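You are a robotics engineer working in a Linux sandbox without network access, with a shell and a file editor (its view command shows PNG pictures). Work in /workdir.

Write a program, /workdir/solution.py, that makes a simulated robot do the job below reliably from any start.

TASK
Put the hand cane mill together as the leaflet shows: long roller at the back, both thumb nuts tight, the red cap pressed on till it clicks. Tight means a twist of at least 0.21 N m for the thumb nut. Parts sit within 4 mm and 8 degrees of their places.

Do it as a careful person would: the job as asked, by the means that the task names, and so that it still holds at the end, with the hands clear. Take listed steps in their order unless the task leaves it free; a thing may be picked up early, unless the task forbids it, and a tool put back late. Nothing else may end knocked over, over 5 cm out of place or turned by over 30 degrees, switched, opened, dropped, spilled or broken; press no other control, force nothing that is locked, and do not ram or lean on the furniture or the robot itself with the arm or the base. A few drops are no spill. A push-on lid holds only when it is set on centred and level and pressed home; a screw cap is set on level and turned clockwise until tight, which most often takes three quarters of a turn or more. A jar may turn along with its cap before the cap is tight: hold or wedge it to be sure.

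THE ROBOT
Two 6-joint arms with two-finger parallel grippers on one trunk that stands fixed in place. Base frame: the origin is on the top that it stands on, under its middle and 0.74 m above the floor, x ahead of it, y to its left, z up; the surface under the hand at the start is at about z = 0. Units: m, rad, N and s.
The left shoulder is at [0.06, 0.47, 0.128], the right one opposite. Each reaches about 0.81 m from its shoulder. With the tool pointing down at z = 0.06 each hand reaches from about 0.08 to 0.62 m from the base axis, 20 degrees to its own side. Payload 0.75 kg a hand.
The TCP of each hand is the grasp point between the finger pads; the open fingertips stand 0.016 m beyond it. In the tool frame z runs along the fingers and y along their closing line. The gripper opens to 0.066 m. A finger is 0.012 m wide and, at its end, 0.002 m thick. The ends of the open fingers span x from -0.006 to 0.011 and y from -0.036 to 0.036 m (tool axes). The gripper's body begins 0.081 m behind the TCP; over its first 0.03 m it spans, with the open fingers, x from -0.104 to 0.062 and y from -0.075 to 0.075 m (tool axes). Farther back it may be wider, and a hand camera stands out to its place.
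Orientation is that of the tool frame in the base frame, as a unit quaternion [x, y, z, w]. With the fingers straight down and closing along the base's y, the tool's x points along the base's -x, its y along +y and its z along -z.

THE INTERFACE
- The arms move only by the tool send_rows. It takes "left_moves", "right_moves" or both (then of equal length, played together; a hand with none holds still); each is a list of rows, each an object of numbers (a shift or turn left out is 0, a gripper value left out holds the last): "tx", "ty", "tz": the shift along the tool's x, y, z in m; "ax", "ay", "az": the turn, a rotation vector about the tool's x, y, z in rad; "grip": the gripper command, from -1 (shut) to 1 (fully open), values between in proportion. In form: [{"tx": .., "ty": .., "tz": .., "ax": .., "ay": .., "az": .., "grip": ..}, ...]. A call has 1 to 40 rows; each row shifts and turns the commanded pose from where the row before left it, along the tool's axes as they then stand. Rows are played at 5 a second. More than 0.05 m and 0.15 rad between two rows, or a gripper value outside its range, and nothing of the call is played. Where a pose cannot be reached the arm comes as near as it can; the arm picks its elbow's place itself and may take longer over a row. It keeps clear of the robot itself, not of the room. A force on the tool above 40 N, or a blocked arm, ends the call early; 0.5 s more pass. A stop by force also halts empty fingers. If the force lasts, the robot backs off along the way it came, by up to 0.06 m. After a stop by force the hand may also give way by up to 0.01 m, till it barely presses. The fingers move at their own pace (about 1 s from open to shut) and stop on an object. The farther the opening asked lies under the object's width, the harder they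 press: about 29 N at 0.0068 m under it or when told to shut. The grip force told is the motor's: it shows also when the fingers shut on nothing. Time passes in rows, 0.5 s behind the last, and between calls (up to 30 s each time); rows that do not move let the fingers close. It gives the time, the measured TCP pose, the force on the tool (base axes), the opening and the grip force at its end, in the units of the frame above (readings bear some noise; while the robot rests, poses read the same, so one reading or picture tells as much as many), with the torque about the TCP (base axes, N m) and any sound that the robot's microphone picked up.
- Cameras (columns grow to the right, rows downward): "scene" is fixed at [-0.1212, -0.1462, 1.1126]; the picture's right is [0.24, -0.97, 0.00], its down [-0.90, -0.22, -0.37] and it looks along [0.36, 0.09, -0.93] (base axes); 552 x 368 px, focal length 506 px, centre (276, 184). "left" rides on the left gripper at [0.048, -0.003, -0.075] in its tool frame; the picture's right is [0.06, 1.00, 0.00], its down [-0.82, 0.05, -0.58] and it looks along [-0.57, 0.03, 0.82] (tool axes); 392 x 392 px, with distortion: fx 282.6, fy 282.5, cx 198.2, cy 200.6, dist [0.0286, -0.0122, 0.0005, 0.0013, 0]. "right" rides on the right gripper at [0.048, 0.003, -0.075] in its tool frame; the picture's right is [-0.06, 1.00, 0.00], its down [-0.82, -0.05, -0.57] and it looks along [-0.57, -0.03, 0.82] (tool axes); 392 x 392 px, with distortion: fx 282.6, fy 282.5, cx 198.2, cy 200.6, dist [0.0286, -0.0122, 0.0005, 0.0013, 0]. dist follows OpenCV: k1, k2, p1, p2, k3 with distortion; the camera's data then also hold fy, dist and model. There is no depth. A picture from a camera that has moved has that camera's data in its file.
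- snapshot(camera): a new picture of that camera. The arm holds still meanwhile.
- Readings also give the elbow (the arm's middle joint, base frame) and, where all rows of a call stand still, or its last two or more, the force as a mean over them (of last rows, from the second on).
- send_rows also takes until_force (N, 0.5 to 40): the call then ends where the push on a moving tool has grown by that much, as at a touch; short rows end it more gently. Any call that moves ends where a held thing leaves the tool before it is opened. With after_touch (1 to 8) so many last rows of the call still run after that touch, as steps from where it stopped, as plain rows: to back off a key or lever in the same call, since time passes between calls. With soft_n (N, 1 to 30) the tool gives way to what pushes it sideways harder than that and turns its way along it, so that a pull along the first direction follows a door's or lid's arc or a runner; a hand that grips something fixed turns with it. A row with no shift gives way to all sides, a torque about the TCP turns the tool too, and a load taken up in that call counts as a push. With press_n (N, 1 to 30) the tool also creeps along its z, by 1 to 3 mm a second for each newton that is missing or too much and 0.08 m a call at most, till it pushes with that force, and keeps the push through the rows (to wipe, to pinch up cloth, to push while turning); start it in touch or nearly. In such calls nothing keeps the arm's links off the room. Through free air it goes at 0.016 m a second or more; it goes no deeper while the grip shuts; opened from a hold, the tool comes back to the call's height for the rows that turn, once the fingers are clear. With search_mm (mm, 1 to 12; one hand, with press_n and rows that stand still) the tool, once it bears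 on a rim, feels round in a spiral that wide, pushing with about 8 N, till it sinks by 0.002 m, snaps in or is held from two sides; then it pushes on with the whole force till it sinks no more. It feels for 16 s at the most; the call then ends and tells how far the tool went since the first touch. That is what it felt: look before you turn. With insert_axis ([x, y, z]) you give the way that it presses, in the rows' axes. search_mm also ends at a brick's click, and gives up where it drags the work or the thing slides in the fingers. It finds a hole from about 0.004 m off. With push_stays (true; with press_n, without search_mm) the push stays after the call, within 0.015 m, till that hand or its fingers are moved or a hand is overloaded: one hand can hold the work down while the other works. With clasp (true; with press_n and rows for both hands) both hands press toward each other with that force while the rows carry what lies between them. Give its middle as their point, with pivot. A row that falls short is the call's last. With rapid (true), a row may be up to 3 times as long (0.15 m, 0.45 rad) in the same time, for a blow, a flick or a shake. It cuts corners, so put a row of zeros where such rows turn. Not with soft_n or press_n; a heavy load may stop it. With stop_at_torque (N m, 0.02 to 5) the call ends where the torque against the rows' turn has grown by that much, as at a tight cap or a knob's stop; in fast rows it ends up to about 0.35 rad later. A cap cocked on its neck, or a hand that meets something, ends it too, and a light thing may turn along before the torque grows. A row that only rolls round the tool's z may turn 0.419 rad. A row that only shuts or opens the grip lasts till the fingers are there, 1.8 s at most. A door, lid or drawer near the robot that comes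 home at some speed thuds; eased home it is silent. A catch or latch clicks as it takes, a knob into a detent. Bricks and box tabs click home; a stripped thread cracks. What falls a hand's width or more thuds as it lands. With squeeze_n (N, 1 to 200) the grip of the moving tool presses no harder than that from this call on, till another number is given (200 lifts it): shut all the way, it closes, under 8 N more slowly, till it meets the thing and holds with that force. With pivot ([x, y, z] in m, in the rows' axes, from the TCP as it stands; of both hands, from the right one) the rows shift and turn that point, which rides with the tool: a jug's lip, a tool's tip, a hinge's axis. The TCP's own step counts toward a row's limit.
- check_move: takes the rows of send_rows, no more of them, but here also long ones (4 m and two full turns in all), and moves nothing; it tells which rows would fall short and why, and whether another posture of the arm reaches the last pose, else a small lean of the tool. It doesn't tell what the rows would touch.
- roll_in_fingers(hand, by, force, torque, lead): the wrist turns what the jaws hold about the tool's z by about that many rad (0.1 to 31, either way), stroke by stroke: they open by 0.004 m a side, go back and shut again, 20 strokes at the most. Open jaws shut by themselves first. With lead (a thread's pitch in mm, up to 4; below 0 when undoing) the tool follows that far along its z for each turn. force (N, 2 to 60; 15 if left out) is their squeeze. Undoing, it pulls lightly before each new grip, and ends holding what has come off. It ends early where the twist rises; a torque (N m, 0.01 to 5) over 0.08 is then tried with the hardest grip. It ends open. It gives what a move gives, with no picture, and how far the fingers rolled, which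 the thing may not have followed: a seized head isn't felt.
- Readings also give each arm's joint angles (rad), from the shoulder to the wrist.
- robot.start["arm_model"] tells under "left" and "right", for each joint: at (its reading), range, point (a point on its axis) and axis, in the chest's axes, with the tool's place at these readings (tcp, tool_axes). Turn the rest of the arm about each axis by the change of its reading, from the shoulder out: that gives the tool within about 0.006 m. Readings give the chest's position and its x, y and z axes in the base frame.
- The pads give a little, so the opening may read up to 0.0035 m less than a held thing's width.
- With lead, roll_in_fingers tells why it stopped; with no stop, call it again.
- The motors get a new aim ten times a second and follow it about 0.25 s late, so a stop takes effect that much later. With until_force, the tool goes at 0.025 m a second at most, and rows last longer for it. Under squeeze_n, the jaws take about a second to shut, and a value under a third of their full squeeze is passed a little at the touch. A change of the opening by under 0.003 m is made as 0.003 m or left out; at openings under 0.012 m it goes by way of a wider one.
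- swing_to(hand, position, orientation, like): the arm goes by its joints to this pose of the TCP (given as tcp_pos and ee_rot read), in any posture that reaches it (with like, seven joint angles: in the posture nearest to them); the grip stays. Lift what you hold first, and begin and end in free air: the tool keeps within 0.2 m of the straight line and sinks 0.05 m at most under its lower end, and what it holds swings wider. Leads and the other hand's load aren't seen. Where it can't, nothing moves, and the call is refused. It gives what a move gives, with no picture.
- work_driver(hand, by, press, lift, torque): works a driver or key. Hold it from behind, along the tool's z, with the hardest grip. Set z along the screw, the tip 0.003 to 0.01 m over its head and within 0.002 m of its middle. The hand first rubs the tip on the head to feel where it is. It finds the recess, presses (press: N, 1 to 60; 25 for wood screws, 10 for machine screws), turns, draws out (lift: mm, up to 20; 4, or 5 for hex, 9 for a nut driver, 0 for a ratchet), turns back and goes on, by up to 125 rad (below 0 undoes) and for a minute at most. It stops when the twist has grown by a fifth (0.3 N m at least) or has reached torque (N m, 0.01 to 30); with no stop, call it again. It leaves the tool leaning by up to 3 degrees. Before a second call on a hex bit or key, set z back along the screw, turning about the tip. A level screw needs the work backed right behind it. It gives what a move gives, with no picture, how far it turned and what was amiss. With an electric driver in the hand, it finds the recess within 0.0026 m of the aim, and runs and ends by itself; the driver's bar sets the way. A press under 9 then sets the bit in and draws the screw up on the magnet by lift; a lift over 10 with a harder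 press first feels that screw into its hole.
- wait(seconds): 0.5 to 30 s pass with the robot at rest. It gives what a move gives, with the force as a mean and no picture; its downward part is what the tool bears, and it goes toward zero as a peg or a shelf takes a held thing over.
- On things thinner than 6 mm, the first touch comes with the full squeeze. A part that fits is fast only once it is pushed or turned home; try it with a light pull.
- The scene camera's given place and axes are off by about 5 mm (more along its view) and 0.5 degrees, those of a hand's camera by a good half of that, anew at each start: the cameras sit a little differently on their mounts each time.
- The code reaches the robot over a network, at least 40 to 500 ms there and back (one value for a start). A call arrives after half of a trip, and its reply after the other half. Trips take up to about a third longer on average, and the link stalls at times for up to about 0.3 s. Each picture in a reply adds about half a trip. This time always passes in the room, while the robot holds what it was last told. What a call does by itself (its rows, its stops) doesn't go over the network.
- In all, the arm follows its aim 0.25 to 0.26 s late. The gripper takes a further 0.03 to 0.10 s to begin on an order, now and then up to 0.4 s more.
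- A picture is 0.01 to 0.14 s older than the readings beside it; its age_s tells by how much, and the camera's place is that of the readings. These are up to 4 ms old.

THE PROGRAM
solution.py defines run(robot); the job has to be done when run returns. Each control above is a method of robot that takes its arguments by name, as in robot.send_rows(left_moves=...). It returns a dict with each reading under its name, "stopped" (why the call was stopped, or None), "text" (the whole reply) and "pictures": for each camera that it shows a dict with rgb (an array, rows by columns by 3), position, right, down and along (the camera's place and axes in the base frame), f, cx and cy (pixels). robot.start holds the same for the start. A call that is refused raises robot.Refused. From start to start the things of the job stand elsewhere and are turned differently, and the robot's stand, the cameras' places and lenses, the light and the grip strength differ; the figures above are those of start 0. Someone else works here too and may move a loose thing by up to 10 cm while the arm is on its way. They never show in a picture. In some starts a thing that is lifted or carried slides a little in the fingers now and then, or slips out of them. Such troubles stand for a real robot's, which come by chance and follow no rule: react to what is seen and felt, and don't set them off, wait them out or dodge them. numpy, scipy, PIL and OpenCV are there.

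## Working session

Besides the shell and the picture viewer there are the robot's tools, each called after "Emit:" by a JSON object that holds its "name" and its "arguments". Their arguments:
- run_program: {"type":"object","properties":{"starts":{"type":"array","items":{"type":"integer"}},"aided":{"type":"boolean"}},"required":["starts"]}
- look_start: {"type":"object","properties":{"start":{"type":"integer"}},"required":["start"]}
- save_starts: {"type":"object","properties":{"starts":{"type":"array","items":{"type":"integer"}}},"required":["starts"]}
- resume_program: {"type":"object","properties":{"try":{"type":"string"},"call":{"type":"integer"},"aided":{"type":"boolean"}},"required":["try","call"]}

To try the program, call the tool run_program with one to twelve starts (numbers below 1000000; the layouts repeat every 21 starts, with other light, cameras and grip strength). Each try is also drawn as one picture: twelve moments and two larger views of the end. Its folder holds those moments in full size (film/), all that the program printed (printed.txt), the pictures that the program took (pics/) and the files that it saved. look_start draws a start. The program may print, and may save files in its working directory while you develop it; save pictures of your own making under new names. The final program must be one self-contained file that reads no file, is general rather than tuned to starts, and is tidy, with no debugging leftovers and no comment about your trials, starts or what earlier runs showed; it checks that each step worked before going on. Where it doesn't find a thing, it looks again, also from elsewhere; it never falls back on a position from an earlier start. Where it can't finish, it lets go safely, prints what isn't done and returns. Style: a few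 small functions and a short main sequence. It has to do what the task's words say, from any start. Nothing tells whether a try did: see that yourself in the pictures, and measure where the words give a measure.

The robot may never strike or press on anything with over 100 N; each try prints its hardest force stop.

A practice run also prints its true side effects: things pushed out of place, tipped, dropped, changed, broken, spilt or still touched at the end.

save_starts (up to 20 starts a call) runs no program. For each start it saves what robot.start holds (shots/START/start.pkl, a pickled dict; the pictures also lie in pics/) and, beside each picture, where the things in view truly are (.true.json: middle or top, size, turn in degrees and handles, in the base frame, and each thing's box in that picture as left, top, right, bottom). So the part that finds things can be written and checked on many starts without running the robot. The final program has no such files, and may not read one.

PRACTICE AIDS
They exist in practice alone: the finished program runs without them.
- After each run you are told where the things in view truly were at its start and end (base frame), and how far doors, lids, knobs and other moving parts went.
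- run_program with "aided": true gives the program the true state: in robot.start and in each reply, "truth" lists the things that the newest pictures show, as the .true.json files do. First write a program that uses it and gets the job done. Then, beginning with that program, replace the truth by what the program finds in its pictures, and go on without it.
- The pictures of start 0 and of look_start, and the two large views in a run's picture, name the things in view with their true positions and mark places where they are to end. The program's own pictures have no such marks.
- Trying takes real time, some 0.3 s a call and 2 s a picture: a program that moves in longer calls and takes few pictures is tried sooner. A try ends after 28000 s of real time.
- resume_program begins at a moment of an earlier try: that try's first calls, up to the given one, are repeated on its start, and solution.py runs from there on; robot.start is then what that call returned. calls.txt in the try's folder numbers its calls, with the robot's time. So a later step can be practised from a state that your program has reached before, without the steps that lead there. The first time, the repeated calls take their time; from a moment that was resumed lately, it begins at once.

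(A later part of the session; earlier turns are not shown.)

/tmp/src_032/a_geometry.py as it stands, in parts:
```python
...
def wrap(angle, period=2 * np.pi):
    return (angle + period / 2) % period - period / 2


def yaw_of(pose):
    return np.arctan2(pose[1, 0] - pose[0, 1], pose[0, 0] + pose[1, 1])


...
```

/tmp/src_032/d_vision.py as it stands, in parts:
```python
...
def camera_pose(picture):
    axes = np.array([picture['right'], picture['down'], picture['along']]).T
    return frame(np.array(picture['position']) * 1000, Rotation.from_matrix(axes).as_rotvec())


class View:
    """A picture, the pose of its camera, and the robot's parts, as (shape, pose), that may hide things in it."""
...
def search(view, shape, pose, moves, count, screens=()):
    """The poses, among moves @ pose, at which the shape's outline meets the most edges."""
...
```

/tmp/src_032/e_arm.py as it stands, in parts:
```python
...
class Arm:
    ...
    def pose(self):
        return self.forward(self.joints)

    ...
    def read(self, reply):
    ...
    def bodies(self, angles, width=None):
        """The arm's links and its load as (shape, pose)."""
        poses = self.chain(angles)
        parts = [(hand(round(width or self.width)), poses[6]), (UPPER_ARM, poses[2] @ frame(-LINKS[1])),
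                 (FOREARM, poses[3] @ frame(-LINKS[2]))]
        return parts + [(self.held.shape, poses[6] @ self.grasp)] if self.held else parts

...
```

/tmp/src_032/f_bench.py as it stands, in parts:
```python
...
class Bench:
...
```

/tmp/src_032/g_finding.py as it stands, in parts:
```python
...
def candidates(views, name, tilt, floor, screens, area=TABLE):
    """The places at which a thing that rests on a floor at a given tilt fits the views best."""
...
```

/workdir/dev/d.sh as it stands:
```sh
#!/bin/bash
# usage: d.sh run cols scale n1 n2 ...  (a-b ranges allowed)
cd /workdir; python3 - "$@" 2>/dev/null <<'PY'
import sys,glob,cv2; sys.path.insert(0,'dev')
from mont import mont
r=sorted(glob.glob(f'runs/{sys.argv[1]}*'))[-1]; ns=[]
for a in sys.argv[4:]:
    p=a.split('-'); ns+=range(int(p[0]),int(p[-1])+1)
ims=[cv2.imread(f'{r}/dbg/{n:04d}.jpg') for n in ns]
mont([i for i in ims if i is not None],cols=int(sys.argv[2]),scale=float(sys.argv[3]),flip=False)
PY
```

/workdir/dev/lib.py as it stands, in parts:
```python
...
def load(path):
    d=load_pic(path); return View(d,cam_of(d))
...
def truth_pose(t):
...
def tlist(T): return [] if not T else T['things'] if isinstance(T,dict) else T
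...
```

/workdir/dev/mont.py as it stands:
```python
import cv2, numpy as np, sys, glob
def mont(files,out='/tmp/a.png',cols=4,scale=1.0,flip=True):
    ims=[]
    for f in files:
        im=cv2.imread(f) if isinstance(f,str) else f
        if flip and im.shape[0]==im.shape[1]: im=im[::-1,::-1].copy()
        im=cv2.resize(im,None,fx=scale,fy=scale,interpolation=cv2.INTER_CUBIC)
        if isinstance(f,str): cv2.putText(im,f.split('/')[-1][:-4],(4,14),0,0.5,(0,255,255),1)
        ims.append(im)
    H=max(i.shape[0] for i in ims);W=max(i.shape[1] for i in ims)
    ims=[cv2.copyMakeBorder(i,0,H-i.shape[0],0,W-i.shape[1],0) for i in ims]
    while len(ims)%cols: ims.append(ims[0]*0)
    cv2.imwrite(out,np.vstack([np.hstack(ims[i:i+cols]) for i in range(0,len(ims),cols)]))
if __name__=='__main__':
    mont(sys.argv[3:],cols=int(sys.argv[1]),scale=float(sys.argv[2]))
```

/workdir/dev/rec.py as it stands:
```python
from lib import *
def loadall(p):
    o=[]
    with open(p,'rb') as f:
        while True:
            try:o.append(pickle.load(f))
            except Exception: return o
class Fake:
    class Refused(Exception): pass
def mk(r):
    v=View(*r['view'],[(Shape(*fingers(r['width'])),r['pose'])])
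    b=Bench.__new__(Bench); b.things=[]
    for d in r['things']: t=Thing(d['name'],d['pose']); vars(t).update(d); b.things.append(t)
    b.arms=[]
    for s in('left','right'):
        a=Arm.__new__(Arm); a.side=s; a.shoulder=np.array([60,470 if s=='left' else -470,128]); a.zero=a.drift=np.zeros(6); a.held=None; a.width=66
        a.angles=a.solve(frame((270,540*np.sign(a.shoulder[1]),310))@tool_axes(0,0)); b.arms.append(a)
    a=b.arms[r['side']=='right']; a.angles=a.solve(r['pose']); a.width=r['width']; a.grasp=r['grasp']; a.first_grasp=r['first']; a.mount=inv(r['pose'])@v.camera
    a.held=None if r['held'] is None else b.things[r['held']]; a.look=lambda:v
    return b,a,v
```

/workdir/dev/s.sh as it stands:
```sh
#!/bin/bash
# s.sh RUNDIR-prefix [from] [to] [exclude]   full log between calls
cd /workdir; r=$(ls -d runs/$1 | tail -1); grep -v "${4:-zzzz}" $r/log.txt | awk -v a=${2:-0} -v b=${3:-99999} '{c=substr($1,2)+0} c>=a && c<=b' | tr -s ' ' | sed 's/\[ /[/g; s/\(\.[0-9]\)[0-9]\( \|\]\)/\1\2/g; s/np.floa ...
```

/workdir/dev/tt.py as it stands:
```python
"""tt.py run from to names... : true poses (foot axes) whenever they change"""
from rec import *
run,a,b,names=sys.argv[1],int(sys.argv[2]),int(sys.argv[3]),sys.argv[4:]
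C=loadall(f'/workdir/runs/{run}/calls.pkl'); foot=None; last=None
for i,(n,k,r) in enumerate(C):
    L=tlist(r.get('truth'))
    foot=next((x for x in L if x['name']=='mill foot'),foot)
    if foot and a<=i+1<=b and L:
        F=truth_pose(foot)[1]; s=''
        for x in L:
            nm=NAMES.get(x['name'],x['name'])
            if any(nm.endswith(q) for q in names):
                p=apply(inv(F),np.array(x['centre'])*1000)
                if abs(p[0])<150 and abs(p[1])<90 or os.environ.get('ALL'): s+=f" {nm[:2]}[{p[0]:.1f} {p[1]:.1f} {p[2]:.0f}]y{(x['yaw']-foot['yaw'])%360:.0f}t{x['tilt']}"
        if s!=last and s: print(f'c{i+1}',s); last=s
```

```bash
cd /workdir; cat > dev/an41.py <<'E'
from rec import *
from multiprocessing import Pool
import lib
lib.log=lambda *a:None
class R:
    def __init__(s,st): s.start=st
def one(d):
    s=pickle.load(open(d+'/start.pkl','rb')); T=tlist(json.load(open(d+'/pics/000_scene.true.json')))
    b=Bench(R(s)); p=s['pictures']['scene']
    v=View(p,camera_pose(p),[body for arm in b.arms for body in arm.bodies(arm.joints)])
    o=f"{d.split('/')[-1]} L{int(d.split('/')[-1])%21} {np.round(p['position'],2)} f{p['f']:.0f} "
    F=[truth_pose(t)[1] for t in T if t['name']=='mill foot']
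    for n in('leaflet','foot'):
        C=sorted(candidates([v],n,0,0,FIXTURES),key=lambda c:-c.score)
        if not C: o+=n+' none '; continue
        c=C[0]; r=[x.score for x in C if norm(x.thing.middle-c.thing.middle)>60]
        o+=f"{n} {c.score:.1f}/{max(r,default=0):.1f} "
        if n=='leaflet': o+=f"{c.thing.pose[:2,3].round()} {yaw_of(c.thing.pose)/DEG:.0f} "
        elif F: o+=f"err {(c.thing.pose-F[0])[:2,3].round()} {wrap(yaw_of(c.thing.pose@inv(F[0])))/DEG:.0f}"
    return o
if __name__=='__main__':
    D=sorted(glob.glob('/workdir/shots/*'),key=lambda s:(int(s.split('/')[-1])%21))
    with Pool(os.cpu_count()) as P:
        for o in P.imap(one,D): print(o)
E
cd dev; export OMP_NUM_THREADS=1 OPENBLAS_NUM_THREADS=1; nproc; time python3 an41.py
```

```text
1
1050 L0 [-0.14 -0.03  1.1 ] f500 leaflet 5.1/3.3 [550. -98.] 1 foot 5.1/1.9 err [0. 1.] -0
1029 L0 [ 0.02 -0.39  1.12] f402 leaflet 5.8/3.6 [ 546. -102.] 1 foot 4.4/1.2 err [-3. -4.] 0
1008 L0 [-0.01 -0.26  1.14] f503 leaflet 4.8/3.0 [553. -95.] 0 foot 5.5/1.5 err [5. 6.] -1
0 L0 [-0.12 -0.15  1.11] f506 leaflet 3.8/3.2 [ 550. -101.] 0 foot 5.6/1.5 err [ 0. -2.] -1
1009 L1 [-0.2   0.1   1.52] f506 leaflet 5.2/3.0 [515.  -8.] 0 foot 4.2/1.5 err [ 1. -2.] -0
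1030 L1 [-0.02  0.05  1.2 ] f361 leaflet 5.4/2.8 [511.  -9.] -0 foot 4.0/1.6 err [-4. -2.] -1
1051 L1 [-0.24 -0.03  1.52] f506 leaflet 5.9/2.6 [505. -15.] 1 foot 3.9/1.5 err [-8. -9.] 0
1 L1 [-0.1  -0.02  1.19] f478 leaflet 2.8/2.2 [517. -13.] 3 foot 5.1/1.4 err [-5. -1.] -0
2 L2 [ 0.04 -0.11  1.14] f451 leaflet 6.1/3.7 [533.  99.] -2 foot 3.9/1.4 err [-6.  4.] 1
1031 L2 [-0.02 -0.02  1.13] f498 leaflet 4.5/3.4 [544. 102.] -2 foot 5.3/1.7 err [6. 4.] 0
1052 L2 [ 0.06 -0.    1.15] f497 leaflet 5.3/3.5 [537. 109.] -2 foot 5.6/2.0 err [-0. 11.] 0
1010 L2 [-0.24 -0.67  1.22] f506 leaflet 5.6/2.9 [532.  93.] -2 foot 3.5/1.2 err [-5.  2.] 0
3 L3 [0.07 0.2  1.13] f364 leaflet 5.1/2.8 [554.  -0.] 4 foot 4.1/1.6 err [14. -8.] 0
1032 L3 [0.   0.2  1.12] f368 leaflet 4.8/2.7 [530.  10.] 4 foot 4.3/1.3 err [-9. -0.] 0
1053 L3 [-0.12  0.32  1.43] f506 leaflet 4.6/3.5 [540.  12.] 4 foot 4.2/1.2 err [-1.  7.] 0
1011 L3 [0.04 0.29 1.11] f370 leaflet 5.3/3.8 [551.  13.] 5 foot 4.6/1.7 err [10. -1.] 1
1012 L4 [ 0.09 -0.64  0.94] f327 leaflet 6.5/3.9 [ 535. -168.] 1 foot 1.5/1.1 err [ 100. -410.] -166
1033 L4 [-0.36 -0.71  0.47] f434 leaflet 4.0/3.7 [ 460. -178.] -5 foot 4.5/1.7 err [ 1. 10.] 1
1054 L4 [-0.07  0.02  1.46] f506 leaflet 6.6/3.5 [ 544. -147.] 1 foot 4.8/1.4 err [8. 7.] 1
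4 L4 [0.05 0.15 1.11] f435 leaflet 4.5/4.3 [ 541. -152.] 1 foot 5.1/1.4 err [5. 3.] 1
5 L5 [0.02 0.73 0.81] f424 leaflet 6.1/3.8 [535.  -3.] 3 foot 1.1/1.0 err [497.  31.] -33
1034 L5 [-0.06  0.06  1.15] f479 leaflet 4.9/2.7 [549. -18.] 3 foot 5.2/1.4 err [ 12. -15.] 0
1055 L5 [-0.03 -0.08  1.17] f464 leaflet 3.3/3.1 [525.   3.] 3 foot 5.2/1.9 err [-7.  7.] -1
1013 L5 [-0.13  0.88  1.13] f506 leaflet 5.8/4.1 [525.  -1.] 3 foot 3.6/1.2 err [-11.  -2.] -1
1056 L6 [-0.01 -0.08  1.14] f497 leaflet 3.7/3.5 [537.  62.] -1 foot 5.4/2.0 err [9. 6.] -0
6 L6 [ 0.03 -0.05  1.16] f487 leaflet 4.2/3.3 [538.  55.] -0 foot 5.4/1.9 err [8. 0.] -0
1035 L6 [0.02 0.07 1.15] f502 leaflet 4.2/3.2 [521.  55.] -1 foot 5.4/1.7 err [-7. -1.] -0
1014 L6 [-0.08 -0.07  1.49] f506 leaflet 5.7/3.2 [524.  66.] -1 foot 4.3/1.6 err [-4. 10.] -0
1057 L7 [ 0.   -0.01  1.14] f404 leaflet 7.4/4.6 [515.  -6.] 4 foot 4.5/1.6 err [ -6. -10.] -1
1015 L7 [ 0.01 -0.22  1.1 ] f368 leaflet 6.8/3.8 [516.  17.] 4 foot 3.8/1.8 err [-5.  9.] -0
7 L7 [-0.01 -0.04  1.12] f410 leaflet 6.5/3.3 [539.   8.] 3 foot 4.6/1.7 err [18.  7.] -0
1036 L7 [-0.07 -0.01  1.12] f416 leaflet 7.3/3.4 [521.   6.] 4 foot 4.8/1.9 err [-1.  1.] -0
8 L8 [-0.14 -0.07  1.09] f483 leaflet 5.0/3.1 [ 525. -130.] -5 foot 5.3/1.5 err [12.  5.] -1
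1016 L8 [-0.17  0.43  0.91] f418 leaflet 4.0/3.1 [ 513. -140.] -4 foot 4.6/1.4 err [-2. -9.] -1
1058 L8 [-0.12 -0.93  0.56] f489 leaflet 5.7/3.8 [ 482. -154.] -5 foot 1.8/1.8 err [  6. -71.] -51
1037 L8 [-0.03 -0.16  1.13] f455 leaflet 6.1/2.9 [ 515. -136.] -3 foot 5.2/1.9 err [ 3. -4.] -0
9 L9 [ 0.05 -0.34  1.18] f311 leaflet 5.3/2.9 [ 522. -155.] 2 foot 3.0/1.4 err [-1.  6.] 1
1059 L9 [-0.02 -0.41  1.15] f325 leaflet 5.5/3.0 [ 529. -153.] 2 foot 2.3/1.3 err [7. 5.] -0
1038 L9 [-0.08 -0.19  1.17] f415 leaflet 6.1/3.2 [ 523. -151.] 2 foot 4.4/1.8 err [-3.  9.] 0
1017 L9 [-0.04 -0.12  1.18] f438 leaflet 6.6/3.7 [ 528. -158.] 1 foot 4.8/1.6 err [4. 4.] -1
1039 L10 [-0.05  0.03  1.17] f388 leaflet 5.0/3.2 [524. 133.] -1 foot 4.3/1.7 err [ 3. 15.] 0
1018 L10 [-0.02  0.15  1.17] f375 leaflet 2.4/2.4 [136. -13.] -5 foot 4.0/1.5 err [ 3. -1.] -0
10 L10 [-0.13  0.09  1.13] f392 leaflet 3.7/2.5 [515. 123.] -1 foot 4.1/1.4 err [-1.  9.] 1
1040 L11 [-0.77  0.84  0.46] f506 leaflet 4.4/4.1 [ 502. -138.] 0 foot 2.9/1.5 err [-8.  9.] 1
1019 L11 [-0.2  -0.41  1.49] f506 leaflet 5.8/3.4 [ 511. -150.] -1 foot 3.9/1.5 err [-12.   9.] 0
11 L11 [ 0.03 -0.1   1.21] f424 leaflet 6.5/3.5 [ 519. -161.] -1 foot 4.4/1.9 err [-3. -2.] 0
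1020 L12 [-0.14 -0.15  1.14] f497 leaflet 5.9/3.2 [546.  99.] 0 foot 5.0/1.4 err [ 4. 10.] 1
1041 L12 [0.06 0.19 1.2 ] f389 leaflet 5.5/2.9 [529.  80.] -0 foot 4.0/1.4 err [-11.  -9.] 0
12 L12 [-0.13 -0.31  1.48] f506 leaflet 6.7/4.1 [536.  74.] -0 foot 3.9/1.9 err [ -2. -15.] -1
1000 L13 [-0.15  0.05  1.11] f380 leaflet 3.9/3.1 [ 486. -245.] 2 foot 3.9/1.3 err [7. 4.] 1
13 L13 [ 0.01 -0.29  1.16] f420 leaflet 3.1/2.9 [ 508. -264.] 11 foot 4.5/1.8 err [0. 1.] 1
1021 L13 [-0.17  0.46  0.91] f433 leaflet 5.0/3.3 [ 487. -227.] 2 foot 3.7/1.4 err [ 6. 19.] 1
1042 L13 [-0.11 -0.04  1.13] f506 leaflet 3.6/2.7 [356. 185.] -0 foot 5.5/1.9 err [-9. 12.] 1
1022 L14 [-0.44  0.99  1.32] f506 leaflet 3.5/3.0 [-110.  220.] 2 foot 3.6/1.5 err [-6.  3.] 0
14 L14 [-0.12  0.07  1.46] f506 leaflet 5.0/3.3 [ 527. -117.] 2 foot 4.5/2.2 err [ 3. -6.] 0
1001 L14 [-0.11  0.03  1.47] f506 leaflet 4.8/3.0 [ 516. -101.] 1 foot 4.5/1.8 err [-10.   9.] 0
1043 L14 [-0.29 -0.2   1.42] f506 leaflet 5.3/2.7 [ 502. -121.] 1 foot 4.5/1.5 err [-19.  -6.] -0
1002 L15 [-0.09  0.01  1.16] f406 leaflet 2.7/2.6 [110. 191.] -16 foot 4.4/1.4 err [1. 6.] -0
1044 L15 [-0.18 -0.04  1.5 ] f506 leaflet 5.3/3.2 [502. -87.] -4 foot 4.5/1.4 err [ 0. -1.] -1
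1023 L15 [-0.14 -0.05  1.51] f506 leaflet 5.8/3.5 [510. -88.] -3 foot 4.4/1.8 err [ 7. -6.] 0
15 L15 [-0.12  0.27  1.12] f342 leaflet 4.7/2.8 [502. -75.] -3 foot 4.0/1.5 err [-0.  5.] -0
1024 L16 [ 0.04 -0.45  1.13] f355 leaflet 6.0/3.7 [ 503. -237.] 2 foot 3.2/1.6 err [9. 1.] -0
1003 L16 [-0.15 -0.3   1.12] f406 leaflet 5.4/3.4 [ 500. -241.] 1 foot 4.6/1.6 err [ 6. -4.] -1
1045 L16 [-0.28 -0.11  1.47] f506 leaflet 5.7/3.8 [ 485. -235.] 1 foot 4.4/1.6 err [-9. -1.] -0
16 L16 [-0.05 -0.1   1.18] f456 leaflet 6.4/3.5 [ 491. -231.] 2 foot 5.0/1.8 err [-3.  1.] -0
1046 L17 [0.08 0.32 1.12] f461 leaflet 6.3/3.2 [532.  75.] -5 foot 4.4/1.4 err [ 5. -1.] -1
17 L17 [0.02 0.32 1.11] f442 leaflet 6.4/3.6 [520.  74.] -4 foot 3.1/1.5 err [-6. -1.] -1
1025 L17 [0.03 0.23 1.14] f441 leaflet 5.0/3.4 [516.  71.] -4 foot 3.7/1.6 err [-7. -4.] 0
1004 L17 [0.04 0.29 1.13] f415 leaflet 5.7/3.3 [525.  72.] -4 foot 4.3/1.6 err [-3. -5.] -1
1005 L18 [-0.04 -0.16  1.16] f437 leaflet 7.5/5.0 [509.  11.] -3 foot 4.7/1.7 err [-0. -8.] -1
1047 L18 [-0.04 -0.19  1.15] f425 leaflet 7.1/4.5 [492.  27.] -3 foot 4.5/1.5 err [-14.   8.] -1
18 L18 [ 0.02 -0.18  1.17] f358 leaflet 6.6/4.3 [501.  29.] -2 foot 4.0/1.8 err [-8.  9.] -0
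1026 L18 [-0.34  0.64  1.26] f506 leaflet 5.5/3.5 [522.  18.] -3 foot 4.4/1.8 err [12. -4.] -0
1048 L19 [ 0.05 -0.27  1.11] f352 leaflet 6.7/3.3 [528. -15.] 2 foot 4.1/1.5 err [7. 7.] 0
1006 L19 [ 0.05 -0.01  1.15] f404 leaflet 6.5/3.5 [528. -15.] 2 foot 4.5/1.9 err [9. 4.] -0
19 L19 [-0.07 -0.18  1.11] f406 leaflet 7.0/2.9 [517. -28.] 2 foot 4.2/1.6 err [ -4. -12.] -0
1027 L19 [-0.08 -0.14  1.11] f400 leaflet 6.8/3.3 [513. -13.] 1 foot 4.2/1.3 err [-6.  3.] -1
1028 L20 [-0.22 -0.11  1.49] f506 leaflet 4.4/3.1 [503. -71.] -13 foot 4.3/1.6 err [-4.  3.] 0
1049 L20 [-0.02  0.16  1.2 ] f360 leaflet 6.5/3.7 [511. -70.] -13 foot 4.0/1.5 err [1. 1.] -0
1007 L20 [ 0.   -0.16  1.18] f480 leaflet 4.7/4.2 [501. -67.] -13 foot 5.2/1.8 err [-6.  2.] 1
real	1m0.824s
user	1m57.300s
sys	0m2.362s
```

```bash
cd /workdir; W=200 dev/s.sh 032_start30 485 500; dev/d.sh 032_start30 3 0.7 121 122 123 125 127 129; tail -5 runs/032_start30/printed.txt; cd dev; python3 tt.py 032_start30 500 526 spacer | head -30
```

```text
c485 #116 MILL 0.6 819 [-1.0 -0.5 -0.1 -0.2 -0.2 0.1]
c485 #117 RESULT spacer 0.9 [-0.4 -0.8 -0.6 -0.3 -0.8 -0.0] [([-104.3, 11.1, 64.0], 242, 0)]
c485 #117 ===== spacer t1039 cpu92
c485 #117 PLAN spacer left 17.4 lean 36 [314.7 359.9 34.5 ]
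c489 #117 SIGHT spacer 0.8 129 [0.2 1.4 -1.8]
c492 #118 SIGHT spacer 0.8 188 [0.2 -0.2 -0.0]
c495 #119 SIGHT spacer 0.8 273 [0.7 -0.3 -0.3 ]
c497 #120 miss [0.2 -0.4 0.0 -0.4 0.1 -0.1]
c500 #120 LOAD spacer 0.7 [0.3 0.0 -0.2 0.0 -0.3 -0.3] 20.7
Trouble with the spacer: row 1 steps farther than a row can; nothing moved.
Trouble with the spacer: row 1 steps farther than a row can; nothing moved.
Trouble with the spacer: row 1 steps farther than a row can; nothing moved.
Trouble with the spacer: row 1 steps farther than a row can; nothing moved.
Stopped: the spacer is not in its place. Not done: spacer, plate, nut, drive gear, gear, crank, cap.
c500  sp[-104.3 11.1 64]y242t0
c502  sp[-104.3 11.1 64]y242t0 sp[105.6 3.0 174]y184t1
c504  sp[-104.3 11.1 64]y242t0 sp[106.3 7.1 159]y184t1
c505  sp[-104.3 11.1 64]y242t0 sp[107.6 7.6 162]y184t1
c506  sp[-104.3 11.1 64]y242t0 sp[108.0 8.5 162]y183t1
c507  sp[-104.3 11.1 64]y242t0 sp[108.5 9.4 155]y184t2
c508  sp[-104.3 11.1 64]y242t0 sp[107.5 9.8 154]y183t3
c509  sp[-104.3 11.1 64]y242t0 sp[108.5 9.4 153]y183t4
c510  sp[-104.3 11.1 64]y242t0 sp[106.6 10.2 144]y183t4
c511  sp[-104.3 11.1 64]y242t0 sp[106.6 10.2 131]y183t4
c514  sp[-104.3 11.1 64]y242t0 sp[106.6 10.2 130]y183t4
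c515  sp[-104.3 11.1 64]y242t0 sp[106.6 10.2 133]y183t2
c517  sp[-104.3 11.1 64]y242t0 sp[106.6 10.2 134]y183t2
c518  sp[-104.3 11.1 64]y242t0 sp[106.6 10.2 123]y182t3
c520  sp[-104.3 11.1 64]y242t0 sp[106.6 10.2 126]y182t3
c521  sp[-104.3 11.1 64]y242t0 sp[106.6 10.2 127]y182t1
c523  sp[-104.3 11.1 64]y242t0 sp[106.6 10.2 128]y182t1
c524  sp[-104.3 11.1 64]y242t0 sp[106.6 10.2 125]y180t3
```

View /tmp/a.png

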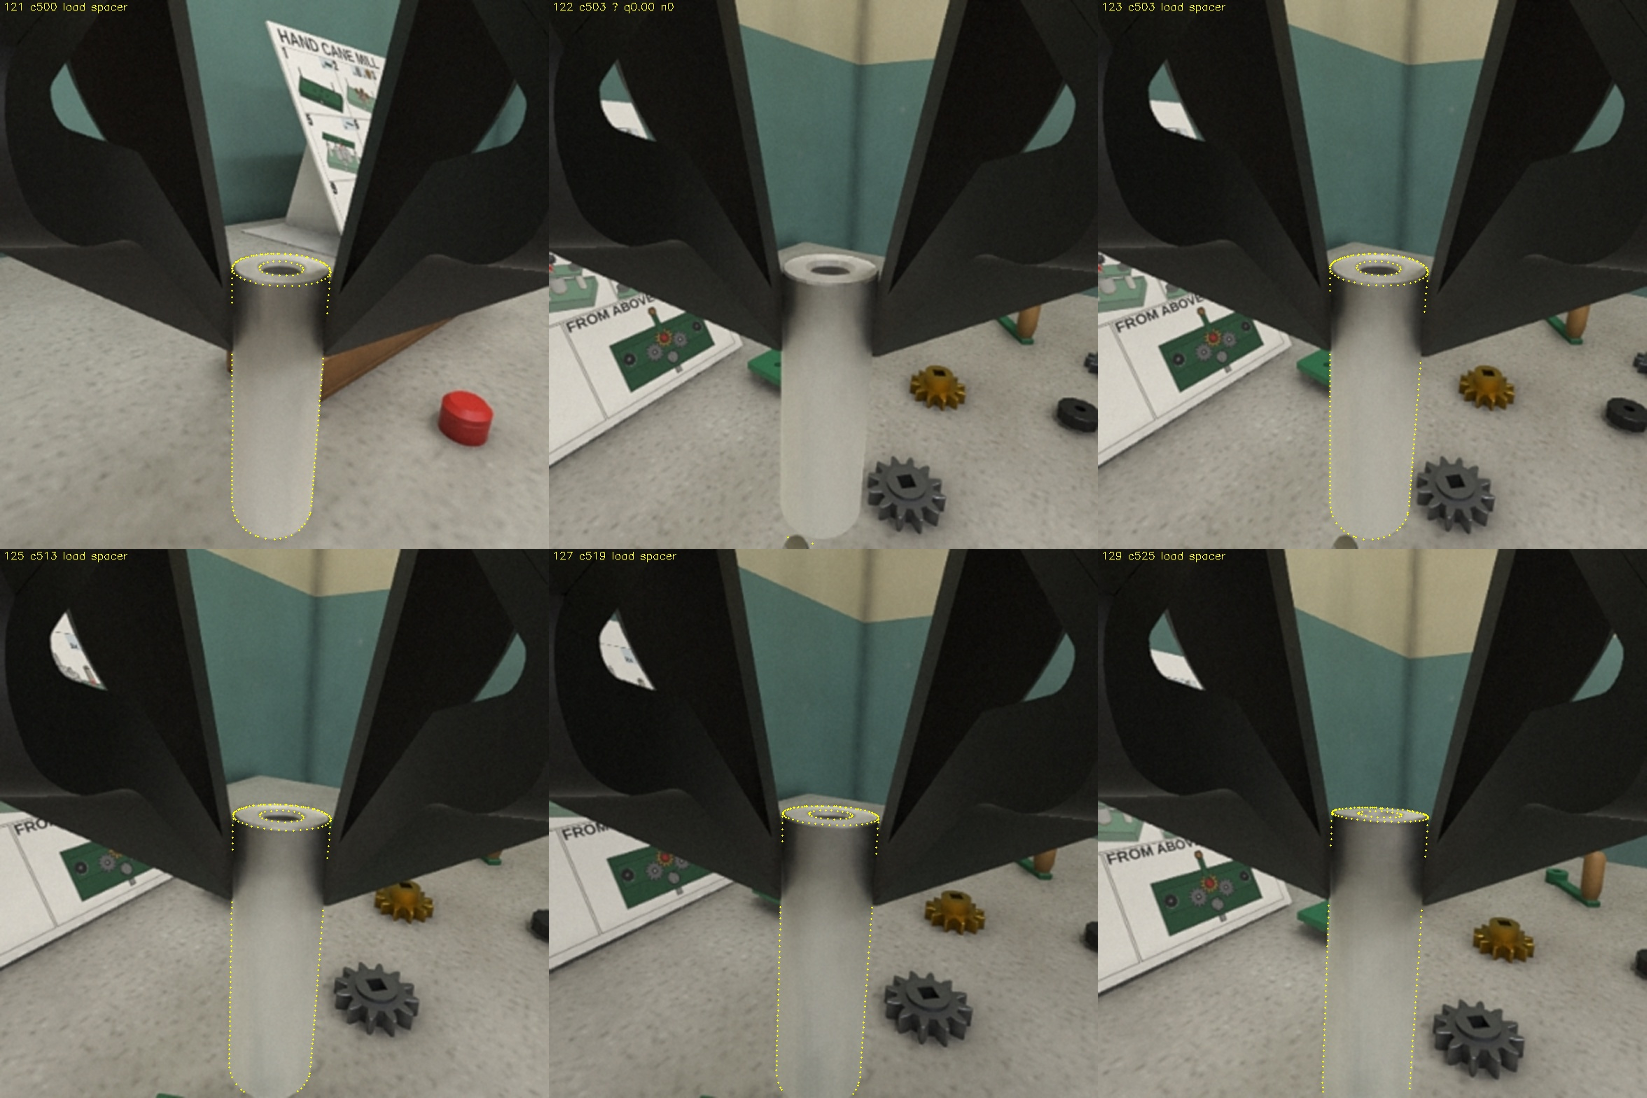

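```bash
cd /workdir; cat runs/032_start*/log.txt | grep " IN " | sed 's/^c[0-9]* #[0-9]* IN //' | awk -F' pecks ' '{a[$1]=a[$1]" "$2} END{for(k in a) print k":"a[k]}'; cat runs/032_start*/log.txt | grep TROUBLE | sed 's/^c[0-9]* #[0-9]* //' | sort | uniq -c; python3 - <<'E'
import glob,re,collections
S=collections.defaultdict(list)
for f in sorted(glob.glob('/workdir/runs/032_start*/log.txt')):
    L=open(f).read().split('\n'); lean=None; first=False
    for i,l in enumerate(L):
        m=re.search(r'PLAN (.*) (left|right) \S+ lean (\d+)',l)
        if m: name,lean=m[1],int(m[3]); first=True
        m=re.search(r'MILL (\S+) (\d+)',l)
        if m and first: S[name].append((lean,int(m[2]))); first=False
for k,v in S.items(): print(k,sorted(v))
E
```

```text
spacer: 2 1 1 1 1 1 2 2 1 2 1 3 1 2 1 1 1 1 4
cap: 2 4 2
nut: 2 9 2 2 1 1 2 3 2 1 2 1 4 1
long roller: 2 2 4 2 1 1 1 1 1 1
plate: 3 14 6 1 3 2 7
gear: 1 1 1 1 1 1 1 2 1 2 2 2 3 2 1 1 1
bush: 1 2 2 1 1 1 2 2 1 3 5 2 2 2 3 1 2 1 1 1 1 1 2 1 1 1 2 11 1 1 1 1 2
short roller: 1 1 1 1 1 2 3 1 3 1 1 1 1 1 5 2 1 1 1 1 1
crank: 1 1 1 2
drive gear: 1 1 1 1 1 2 1 1
cup: 1 1 1 1 1 1 1 3 1 1 3
      2 TROUBLE a pose is out of reach
      5 TROUBLE no free way for the right arm
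      1 TROUBLE no room to put the cap down
      3 TROUBLE no room to put the gear down
      7 TROUBLE no way to take the short roller to its place
      7 TROUBLE row 1 steps farther than a row can; nothing moved
     10 TROUBLE the bush does not go in
      7 TROUBLE the bush has shifted too far in the fingers
      5 TROUBLE the bush is not where it should be
      4 TROUBLE the cap does not go in
      1 TROUBLE the cap has shifted too far in the fingers
      1 TROUBLE the drive gear does not go in
      1 TROUBLE the drive gear does not sit in its place
      1 TROUBLE the drive gear is not where it should be
     15 TROUBLE the gear does not go in
      9 TROUBLE the gear does not sit in its place
     10 TROUBLE the left arm stopped short
      1 TROUBLE the nut does not go in
      1 TROUBLE the nut left the fingers
     11 TROUBLE the plate does not go in
      1 TROUBLE the right arm stopped short
      2 TROUBLE the short roller does not go in
      1 TROUBLE the spacer has shifted too far in the fingers
cup [(0, 228), (0, 318), (0, 337), (0, 340), (0, 342), (0, 355), (12, 223), (12, 333), (24, 289), (24, 390), (36, 179)]
bush [(0, 334), (0, 339), (0, 361), (0, 372), (0, 374), (0, 380), (0, 393), (0, 397), (0, 409), (0, 430), (0, 435), (0, 445), (0, 447), (0, 448), (0, 452), (0, 453), (0, 460), (0, 462), (0, 520), (0, 521), (0, 522), (0, 530), (0, 536), (0, 568), (0, 593), (0, 668), (12, 343), (12, 371), (12, 409), (12, 415), (12, 476), (12, 486), (12, 501), (12, 505), (12, 507), (12, 509), (12, 515), (12, 522), (12, 526), (12, 606), (12, 616), (12, 638), (12, 663), (12, 682), (12, 709), (12, 713), (24, 409), (24, 411), (24, 414), (36, 418)]
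short roller [(0, 135), (0, 171), (0, 199), (0, 277), (0, 358), (12, 132), (12, 150), (12, 177), (12, 208), (12, 321), (24, 80), (24, 86), (24, 89), (24, 90), (24, 157), (24, 161), (24, 171), (24, 182), (24, 227), (24, 294), (24, 323), (36, 33), (45, 42)]
long roller [(0, 378), (0, 379), (12, 259), (12, 298), (24, 163), (24, 176), (24, 177), (36, 121), (36, 161), (36, 168)]
spacer [(0, 338), (0, 367), (0, 370), (0, 378), (0, 422), (0, 435), (0, 438), (0, 481), (0, 488), (12, 147), (12, 180), (12, 362), (12, 398), (24, 62), (24, 402), (24, 570), (24, 633), (36, 0), (36, 0), (50, 404)]
plate [(0, 0), (0, 58), (0, 59), (0, 60), (0, 61), (0, 62), (0, 64), (0, 66), (0, 66), (12, 0), (12, 0), (12, 0), (12, 0), (12, 0), (12, 0), (12, 0), (12, 57), (36, 0)]
nut [(0, 107), (0, 111), (0, 126), (0, 131), (0, 271), (0, 290), (0, 297), (0, 303), (0, 308), (0, 340), (0, 341), (0, 444), (0, 454), (0, 708), (0, 709)]
drive gear [(0, 361), (0, 389), (0, 394), (0, 412), (0, 421), (0, 447), (0, 511), (12, 352), (36, 325)]
gear [(0, 561), (0, 562), (0, 564), (0, 565), (0, 567), (0, 568), (0, 569), (0, 570), (0, 571), (0, 576), (0, 586), (0, 602), (0, 603), (0, 612), (0, 635), (0, 667), (0, 675), (0, 684), (0, 739), (0, 747), (0, 750), (0, 750), (0, 753), (0, 762), (0, 771), (0, 776), (0, 776), (0, 777), (0, 824), (0, 883), (12, 526), (12, 556)]
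crank [(0, 551), (0, 570), (12, 549), (45, 540)]
cap [(0, 798), (0, 808), (0, 857), (12, 689), (12, 710), (12, 716), (12, 772), (12, 808)]
```

```bash
cd /workdir; cat src/b_shapes.py | sed -n 1,166p
```

```text
# ---------------------------------------------------------------- shapes

ANY, DARK, LIGHT, GREEN, BRASS, RED, UNSEEN = range(7)
COLOUR_STEPS = np.array([[0, 0, 0], [-.58, -.58, -.58], [.58, .58, .58], [-1, 1.2, -.2], [.8, .4, -1.2],
                         [1.2, -.8, -.4]], np.float32)


def bounds(points):
    middle = (points.min(0) + points.max(0)) / 2
    return middle, norm(points - middle, axis=1).max()


class Solid:
    """A convex body. Its cue tells how its colour differs from what lies behind it."""

    def __init__(self, points, cue=ANY):
        self.points, self.cue = np.array(points, float), cue
        hull = ConvexHull(self.points)
        self.planes = np.unique(hull.equations.round(5), axis=0)
        faces, edges = hull.equations[:, :3], []
        for i, k in itertools.product(range(len(faces)), range(3)):
            j = hull.neighbors[i, k]
            if j > i and faces[i] @ faces[j] < 0.9999:
                a, b = self.points[np.delete(hull.simplices[i], k)]
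                forward = np.cross(faces[i], faces[j]) @ (b - a) > 0
                edges.append([a, b, faces[i], faces[j]] if forward else [b, a, faces[i], faces[j]])
        self.edges = np.array(edges)
        self.middle, self.radius = bounds(self.points)

    def moved(self, pose):
        twin = copy.copy(self)
        twin.points, twin.middle, twin.planes = apply(pose, self.points), apply(pose, self.middle), self.planes @ inv(pose)
        twin.edges = self.edges @ pose[:3, :3].T + np.outer([1, 1, 0, 0], pose[:3, 3])
        return twin

    def contour(self, eye):
        """The edges that bound the body as seen from the eye, all running the same way round."""
        front = ((eye - self.edges[:, :1]) * self.edges[:, 2:]).sum(2) > 0
        return np.concatenate([self.edges[front[:, 0] & ~front[:, 1], :2],
                               self.edges[front[:, 1] & ~front[:, 0], 1::-1]])

    def hides(self, eye, points, pad):
        rate = self.planes[:, :3] @ (points - eye).T + 1e-9
        cross = (pad - self.planes @ np.r_[eye, 1])[:, None] / rate
        return np.where(rate < 0, cross, 0).max(0).clip(0) < np.where(rate > 0, cross, 1).min(0).clip(None, 1)

    def distance(self, points):
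        return (self.planes[:, :3] @ points.T + self.planes[:, 3:]).max(0)


class Shape:
    """Solids, with marks on and under them (closed lines such as the mouths of holes) and skins that only give contours."""

    def __init__(self, *solids, marks=(), under=(), skins=()):
        self.solids, self.marks, self.under, self.skins = solids, marks, under, skins
        self.drawn = [solid for solid in (*solids, *skins) if solid.cue != UNSEEN]
        self.points = np.vstack([solid.points for solid in solids])
        self.middle, self.radius = bounds(self.points)
        self.height, self.core = self.points[:, 2].max(), max(solids, key=lambda solid: solid.radius).middle

    @cached_property
    def cloud(self):
        """Points along all edges, a few millimetres apart."""
        points = np.vstack([np.linspace(a, b, int(norm(b - a) / 4) + 2)
                            for solid in self.solids for a, b in solid.edges[:, :2]])
        return points[np.unique(np.round(points / 3), axis=0, return_index=True)[1]]

    def hides(self, eye, points, pad):
        hidden, rays = np.zeros(len(points), bool), unit(points - eye)
        for solid in self.solids:
            ahead = solid.middle - eye
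            near = ~hidden & (ahead @ ahead - (rays @ ahead) ** 2 < (solid.radius + 1) ** 2)
            if near.any():
                hidden[near] = solid.hides(eye, points[near], pad)
        return hidden

    def distance(self, points):
        return np.min([solid.distance(points) for solid in self.solids], 0)

    def outline(self, eye, step):
        """Points on the edges that show from the eye, with their directions and cues."""
        lines = [(solid.contour(eye), solid.cue) for solid in self.drawn]
        solid_count = sum(len(ends) for ends, _ in lines)
        lines += [(np.stack([loop, np.roll(loop, -1, 0)], 1), cue) for loop, cue in (*self.marks, *self.under * int(eye[2] < 0))]
        ends = np.concatenate([ends for ends, _ in lines])
        cues = np.concatenate([np.full(len(ends), cue) for ends, cue in lines])
        run = ends[:, 1] - ends[:, 0]
        reached = np.cumsum(norm(run, axis=1))
        marks = np.arange(step / 2, reached[-1], step)
        i = np.searchsorted(reached, marks)
        along = unit(run[i])
        points = ends[i, 1] - along * (reached[i] - marks)[:, None]
        beside = points + 0.2 * unit(np.cross(points - eye, along))
        inner = (i < solid_count) & self.hides(eye, 3 * beside - 2 * eye, 0)
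        shown = ~self.hides(eye, np.where((i < solid_count)[:, None], beside, points), -0.1)
        return points[shown], along[shown], np.where(inner, ANY, cues[i])[shown]


def merged(parts):
    """One shape made of several, given as (shape, pose)."""
    return Shape(*[solid.moved(pose) for shape, pose in parts for solid in shape.solids],
                 marks=[(apply(pose, loop), cue) for shape, pose in parts for loop, cue in shape.marks],
                 skins=[skin.moved(pose) for shape, pose in parts for skin in shape.skins])


def resting(shape, attitude, spot):
    """The pose, turned like the attitude, in which a shape has its core over a spot and its lowest point as high."""
    under = np.r_[apply(attitude, shape.core)[:2], apply(attitude, shape.points)[:, 2].min()]
    return frame(spot - under) @ attitude


def end_for_end(shape, pose):
    return pose @ frame(shape.core, (0, np.pi, 0)) @ frame(-shape.core)


def circle(radius, z, x=0, y=0, sides=40):
    angles = np.arange(sides) * 2 * np.pi / sides
    return np.c_[x + radius * np.cos(angles), y + radius * np.sin(angles), np.full(sides, z)]


def square(side, z):
    return np.array([[1, 1, 0], [-1, 1, 0], [-1, -1, 0], [1, -1, 0]]) * side / 2 + [0, 0, z]


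def rod(*rings, at=(0, 0), cue=ANY):
    """A round body through rings given as (radius, height)."""
    return Solid(np.vstack([circle(radius, z, *at) for radius, z in rings]), cue)


def box(xs, ys, zs, cue=ANY):
    return Solid(list(itertools.product(xs, ys, zs)), cue)


FINGER = [(-1.7, 8.2, -0.06, 1.65, 16.1), (-14.8, 15.4, 3.6, 17.6, -20), (-26, 21, 6.6, 32, -50), (-16, 16, 9, 38, -81)]


def fingers(width, sections=FINGER):
    """Both fingers, from their cross-sections: the spans in x and y at each z."""
    return [Solid([(x, side * (width / 2 + y), z) for *spans, z in sections
                   for x, y in itertools.product(spans[:2], spans[2:])], DARK) for side in (-1, 1)]


HAND_BODY = (box((-30, 30), (-75, 75), (-108, -81)), box((30, 62), (-13, 13), (-100, -72)),
             box((-114, -30), (-23, 23), (-142, -98)), box((-42, 25), (-35, 35), (-235, -108)))
UPPER_ARM = Shape(box((-25, 30), (-35, 35), (130, 330)), box((-25, 90), (-45, 45), (265, 335)))
FOREARM = Shape(box((-28, 28), (-40, 40), (0, 320)))


@lru_cache
def hand(width):
    return Shape(*fingers(width), *HAND_BODY)


def clearance(movers, obstacles):
    """The least distance between two sets of (shape, pose), up to 30; the table counts too."""
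    least, middles = 30, np.array([apply(place, other.middle) for other, place in obstacles])
    for shape, pose in movers:
        corners, back = apply(pose, shape.points), inv(pose)
        least = min(least, corners[:, 2].min() + 8)
        for (other, place), apart in zip(obstacles, shape.distance(apply(back, middles))):
            if apart < other.radius + least and other.distance(apply(inv(place) @ pose, [shape.middle]))[0] < shape.radius + least:
                least = min(least, shape.distance(apply(back @ place, other.cloud)).min(),
                            other.distance(apply(inv(place), corners)).min())
    return least
```

```bash
cd /workdir; cat dev/piv4.py; cat dev/exp_nut.py | head -30; for r in 22 29; do grep "TROUBLE\|=====" runs/032_start$r/log.txt | tail -16 | cut -c1-120; done
```

```text
from rec import *
B=pickle.load(open('/tmp/loads_other.pkl','rb'))
B+=pickle.load(open('/tmp/loads_bush.pkl','rb'))[::4]
res={}
for r in B:
    if r['true']['tilt']>10: continue
    b,a,v=mk(r); pad=a.pose@frame(PAD); base=a.pose@a.first_grasp; sh=a.held.shape
    if a.load[:3,2]@unit(v.camera[:3,3]-a.load[:3,3])>np.cos(20*DEG) or tilt_of(a.load)>.3: continue
    f0=fit([v],sh,base,(1.2,.3,1.2,.01,.03,.03),pad,spans=(4,3,2,2),screens=b.standing())
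    f1=fit([v],sh,base,(1.2,.3,1.2,.01,.1,.03),pad,spans=(4,3,2,2),screens=b.standing())
    f2=max([f1]+[fit([v],sh,base,(1.2,.3,1.2,.01,.1,.03),pad,start=pad@frame(turn=(0,sw*DEG,0))@inv(pad)@base,spans=(4,3,2,2),screens=b.standing()) for sw in (-7,7)],key=lambda f:f.quality-.03*(f is not f1))
    res.setdefault(r['name'],[]).append((r['true']['tilt'],*[tilt_of(f.pose)/DEG for f in(f0,f1,f2)],f0.quality,f2.quality))
for k,x in res.items():
    x=np.array(x); lo=x[:,0]<2; e=abs(x[:,1:4]-x[:,:1])
    print(k,len(x),'flat p50',np.median(e[lo],0).round(1),'p95',np.percentile(e[lo],95,0).round(1),'| tilted',(~lo).sum(),*([np.median(e[~lo],0).round(1),np.percentile(e[~lo],90,0).round(1)] if (~lo).any() else []),'q',x[:,4:].mean(0).round(2))
import sys; sys.path.insert(0,'/workdir/dev')
from proto2 import *
def rows(a,R,**k):
    for r in R: a.aim=a.aim@nudge([0,0,r.get('tz',0)*1000,0,0,r.get('az',0)])
    a.read(a.robot.send_rows(**{a.side+'_moves':R},**k)); r=a.reply
    log('  rows',len(R),r['stopped'],'q6',round(a.angles[5],3),'aim',round(a.solve(a.aim)[5],3),'F',r[a.side+'_contact_force'],'T',r[a.side+'_torque'],'w',round(a.width,1),r[a.side+'_grip_force'],'p',a.pose[:3,3],r['time_s'])
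    if r['stopped']: a.rezero()
    return r['stopped']
def roll(by,step=0.41):
    n=int(abs(by)/step)+1; return [{'az':float(by/n)} for _ in range(n)]
G=lambda w:{'grip':float(2*w/66-1)}
def nut(b,stud):
    t=loose(b,'nut'); a,place,at=place_part(b,t,rounds(b,(*stud,107)),[14,7],11.5,upright=True); seat=b.foot.pose@place
    a.rezero(); total=0
    rows(a,[{'tz':0.003}]*1)
    while total<30:
        by=min(2.75-a.angles[5],30.01-total); q=a.angles[5]; st=rows(a,roll(by),stop_at_torque=0.15); total+=a.angles[5]-q
        a.look(); log('total',total,tr('nut')[0])
        rows(a,[G(41),{'tz':float(by/6283*1.25)},{}]+roll(-2.75-a.angles[5])+[{},G(28),{},{}])
        if st: break
    rows(a,[G(0)])
    step=0.4
    for k in range(40):
        if a.angles[5]>2.4: rows(a,[G(41),{},{}]+roll(-2.75-a.angles[5])+[{},G(0),{},{}])
        q=a.angles[5]; st=rows(a,roll(step,0.1),stop_at_torque=0.3); total+=a.angles[5]-q; tz=abs(a.reply['right_torque'][2])
        if tz>0.08 or st: step=0.05; a.look(); log('total',total,tr('nut')[0])
        if tz>0.5: break
    done(b,a,place)
def run(robot):
    b=restore(robot,'/workdir/dev/s2_plate.pkl')
c286 #56 ===== bush t727 cpu162
c317 #66 ===== bush t802 cpu166
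c346 #76 ===== short roller t874 cpu167
c381 #87 ===== short roller t952 cpu168
c422 #97 ===== long roller t1067 cpu170
c469 #109 ===== spacer t1191 cpu171
c503 #119 ===== spacer t1276 cpu173
c533 #129 ===== plate t1361 cpu174
c655 #163 TROUBLE the plate does not go in
c658 #164 TROUBLE no free way for the right arm
c661 #165 TROUBLE no free way for the right arm
c664 #166 TROUBLE no free way for the right arm
c667 #167 TROUBLE no free way for the right arm
c670 #168 TROUBLE no free way for the right arm
c671 #168 TROUBLE a pose is out of reach
c672 #168 TROUBLE a pose is out of reach
c1226 #287 ===== drive gear t2322 cpu182
c1261 #298 ===== gear t2388 cpu185
c1403 #332 TROUBLE the gear does not go in
c1418 #335 ===== gear t2632 cpu190
c1529 #369 TROUBLE the gear does not go in
c1543 #372 ===== gear t2823 cpu196
c1654 #406 TROUBLE the gear does not go in
c1668 #409 ===== gear t3003 cpu202
c1778 #443 TROUBLE the gear does not go in
c1793 #446 ===== gear t3182 cpu207
c1910 #480 TROUBLE the gear does not go in
c1925 #483 ===== gear t3397 cpu212
c2047 #517 TROUBLE the gear does not go in
c2050 #518 TROUBLE no room to put the gear down
c2053 #519 TROUBLE no room to put the gear down
c2056 #520 TROUBLE no room to put the gear down
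```

```bash
cd /workdir/dev; export OMP_NUM_THREADS=1 OPENBLAS_NUM_THREADS=1; time python3 piv4.py; cd ..;  for r in 21 22 24 25 26 27 28 29 31; do echo $r $(grep "=====" runs/032_start$r/log.txt | sed 's/ #[0-9]* ===== / /; s/ cpu.*//' | awk '{k=$2; if(k!=p) printf "%s:%s:%s ",$1,$2,$NF; p=k}'); done
```

```text
cup 34 flat p50 [0.4 0.5 0.5] p95 [0.8 2.1 2.4] | tilted 0 q [0.87 0.88]
short roller 80 flat p50 [0.7 0.7 0.8] p95 [1.3 1.4 1.7] | tilted 34 [1.3 1.3 1.3] [2.2 2.4 1.7] q [0.72 0.76]
gear 118 flat p50 [0.3 0.4 0.4] p95 [1.1 1.1 1.1] | tilted 8 [1.1 0.2 0.2] [1.6 0.7 0.7] q [0.86 0.86]
long roller 24 flat p50 [0.5 0.6 0.6] p95 [0.9 0.9 1.1] | tilted 7 [1.3 1.3 1.3] [1.9 1.9 1.9] q [0.76 0.76]
spacer 40 flat p50 [0.6 0.6 0.6] p95 [1.4 2.2 1.7] | tilted 3 [1.4 1.1 1.1] [1.4 1.2 1.2] q [0.69 0.72]
plate 81 flat p50 [0.3 0.3 0.3] p95 [0.8 0.8 0.7] | tilted 9 [0.3 0.3 0.2] [2.3 0.7 0.5] q [0.74 0.76]
nut 32 flat p50 [0.4 1.1 1.2] p95 [1.1 1.9 2. ] | tilted 4 [1.2 1.  1. ] [2.4 1.6 1.6] q [0.69 0.72]
drive gear 43 flat p50 [0.5 0.4 0.4] p95 [0.8 0.8 0.8] | tilted 8 [1.6 0.2 0.2] [1.7 1.  1. ] q [0.87 0.88]
crank 13 flat p50 [0.3 0.2 0.3] p95 [0.8 0.7 0.7] | tilted 3 [1.1 0.9 0.9] [1.2 0.9 0.9] q [0.73 0.75]
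bush 87 flat p50 [0.4 0.6 0.5] p95 [1.9 3.3 2.6] | tilted 38 [2.5 1.7 0.5] [4.4 3.2 2.6] q [0.85 0.88]
21 c100:cup:t283 c128:bush:t349 c618:short:t1270 c723:long:t1510 c766:spacer:t1606 c835:plate:t1761 c890:nut:t1858 c1150:drive:t2378 c1184:gear:t2447
22 c100:cup:t316 c130:bush:t389 c346:short:t874 c422:long:t1067 c469:spacer:t1191 c533:plate:t1361
24 c102:cup:t333 c131:bush:t398 c228:short:t598 c481:long:t1113 c539:spacer:t1226 c602:plate:t1372 c726:nut:t1572 c898:drive:t1935 c955:gear:t2061 c1033:crank:t2205 c1062:cap:t2266
25 c145:cup:t383 c174:bush:t445 c762:short:t1522 c855:long:t1693 c897:spacer:t1770 c976:plate:t1944 c1052:nut:t2077 c1237:drive:t2450 c1275:gear:t2529 c1364:crank:t2690 c1398:cap:t2760
26 c103:cup:t330 c131:bush:t387 c377:short:t818 c622:long:t1271 c661:spacer:t1348 c724:plate:t1480 c763:nut:t1556 c945:drive:t1922 c983:gear:t1999
27 c103:cup:t368 c132:bush:t442 c218:short:t637 c295:long:t819 c334:spacer:t912 c412:plate:t1114 c468:nut:t1234 c758:drive:t1900 c970:gear:t2358 c1035:crank:t2508 c1069:cap:t2598
28 c98:cup:t268 c126:bush:t320 c432:short:t890 c544:long:t1108 c586:spacer:t1177 c659:plate:t1342 c705:nut:t1436 c875:drive:t1803 c907:gear:t1864 c1003:crank:t2052 c1043:cap:t2145
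29 c100:cup:t290 c145:bush:t380 c471:short:t968 c584:long:t1200 c624:spacer:t1282 c689:plate:t1417 c1057:nut:t2016 c1226:drive:t2322 c1261:gear:t2388
31 c100:cup:t290 c127:bush:t341 c502:short:t944 c583:long:t1097 c622:spacer:t1179 c700:plate:t1336
real	0m36.524s
user	0m35.986s
sys	0m0.476s
```

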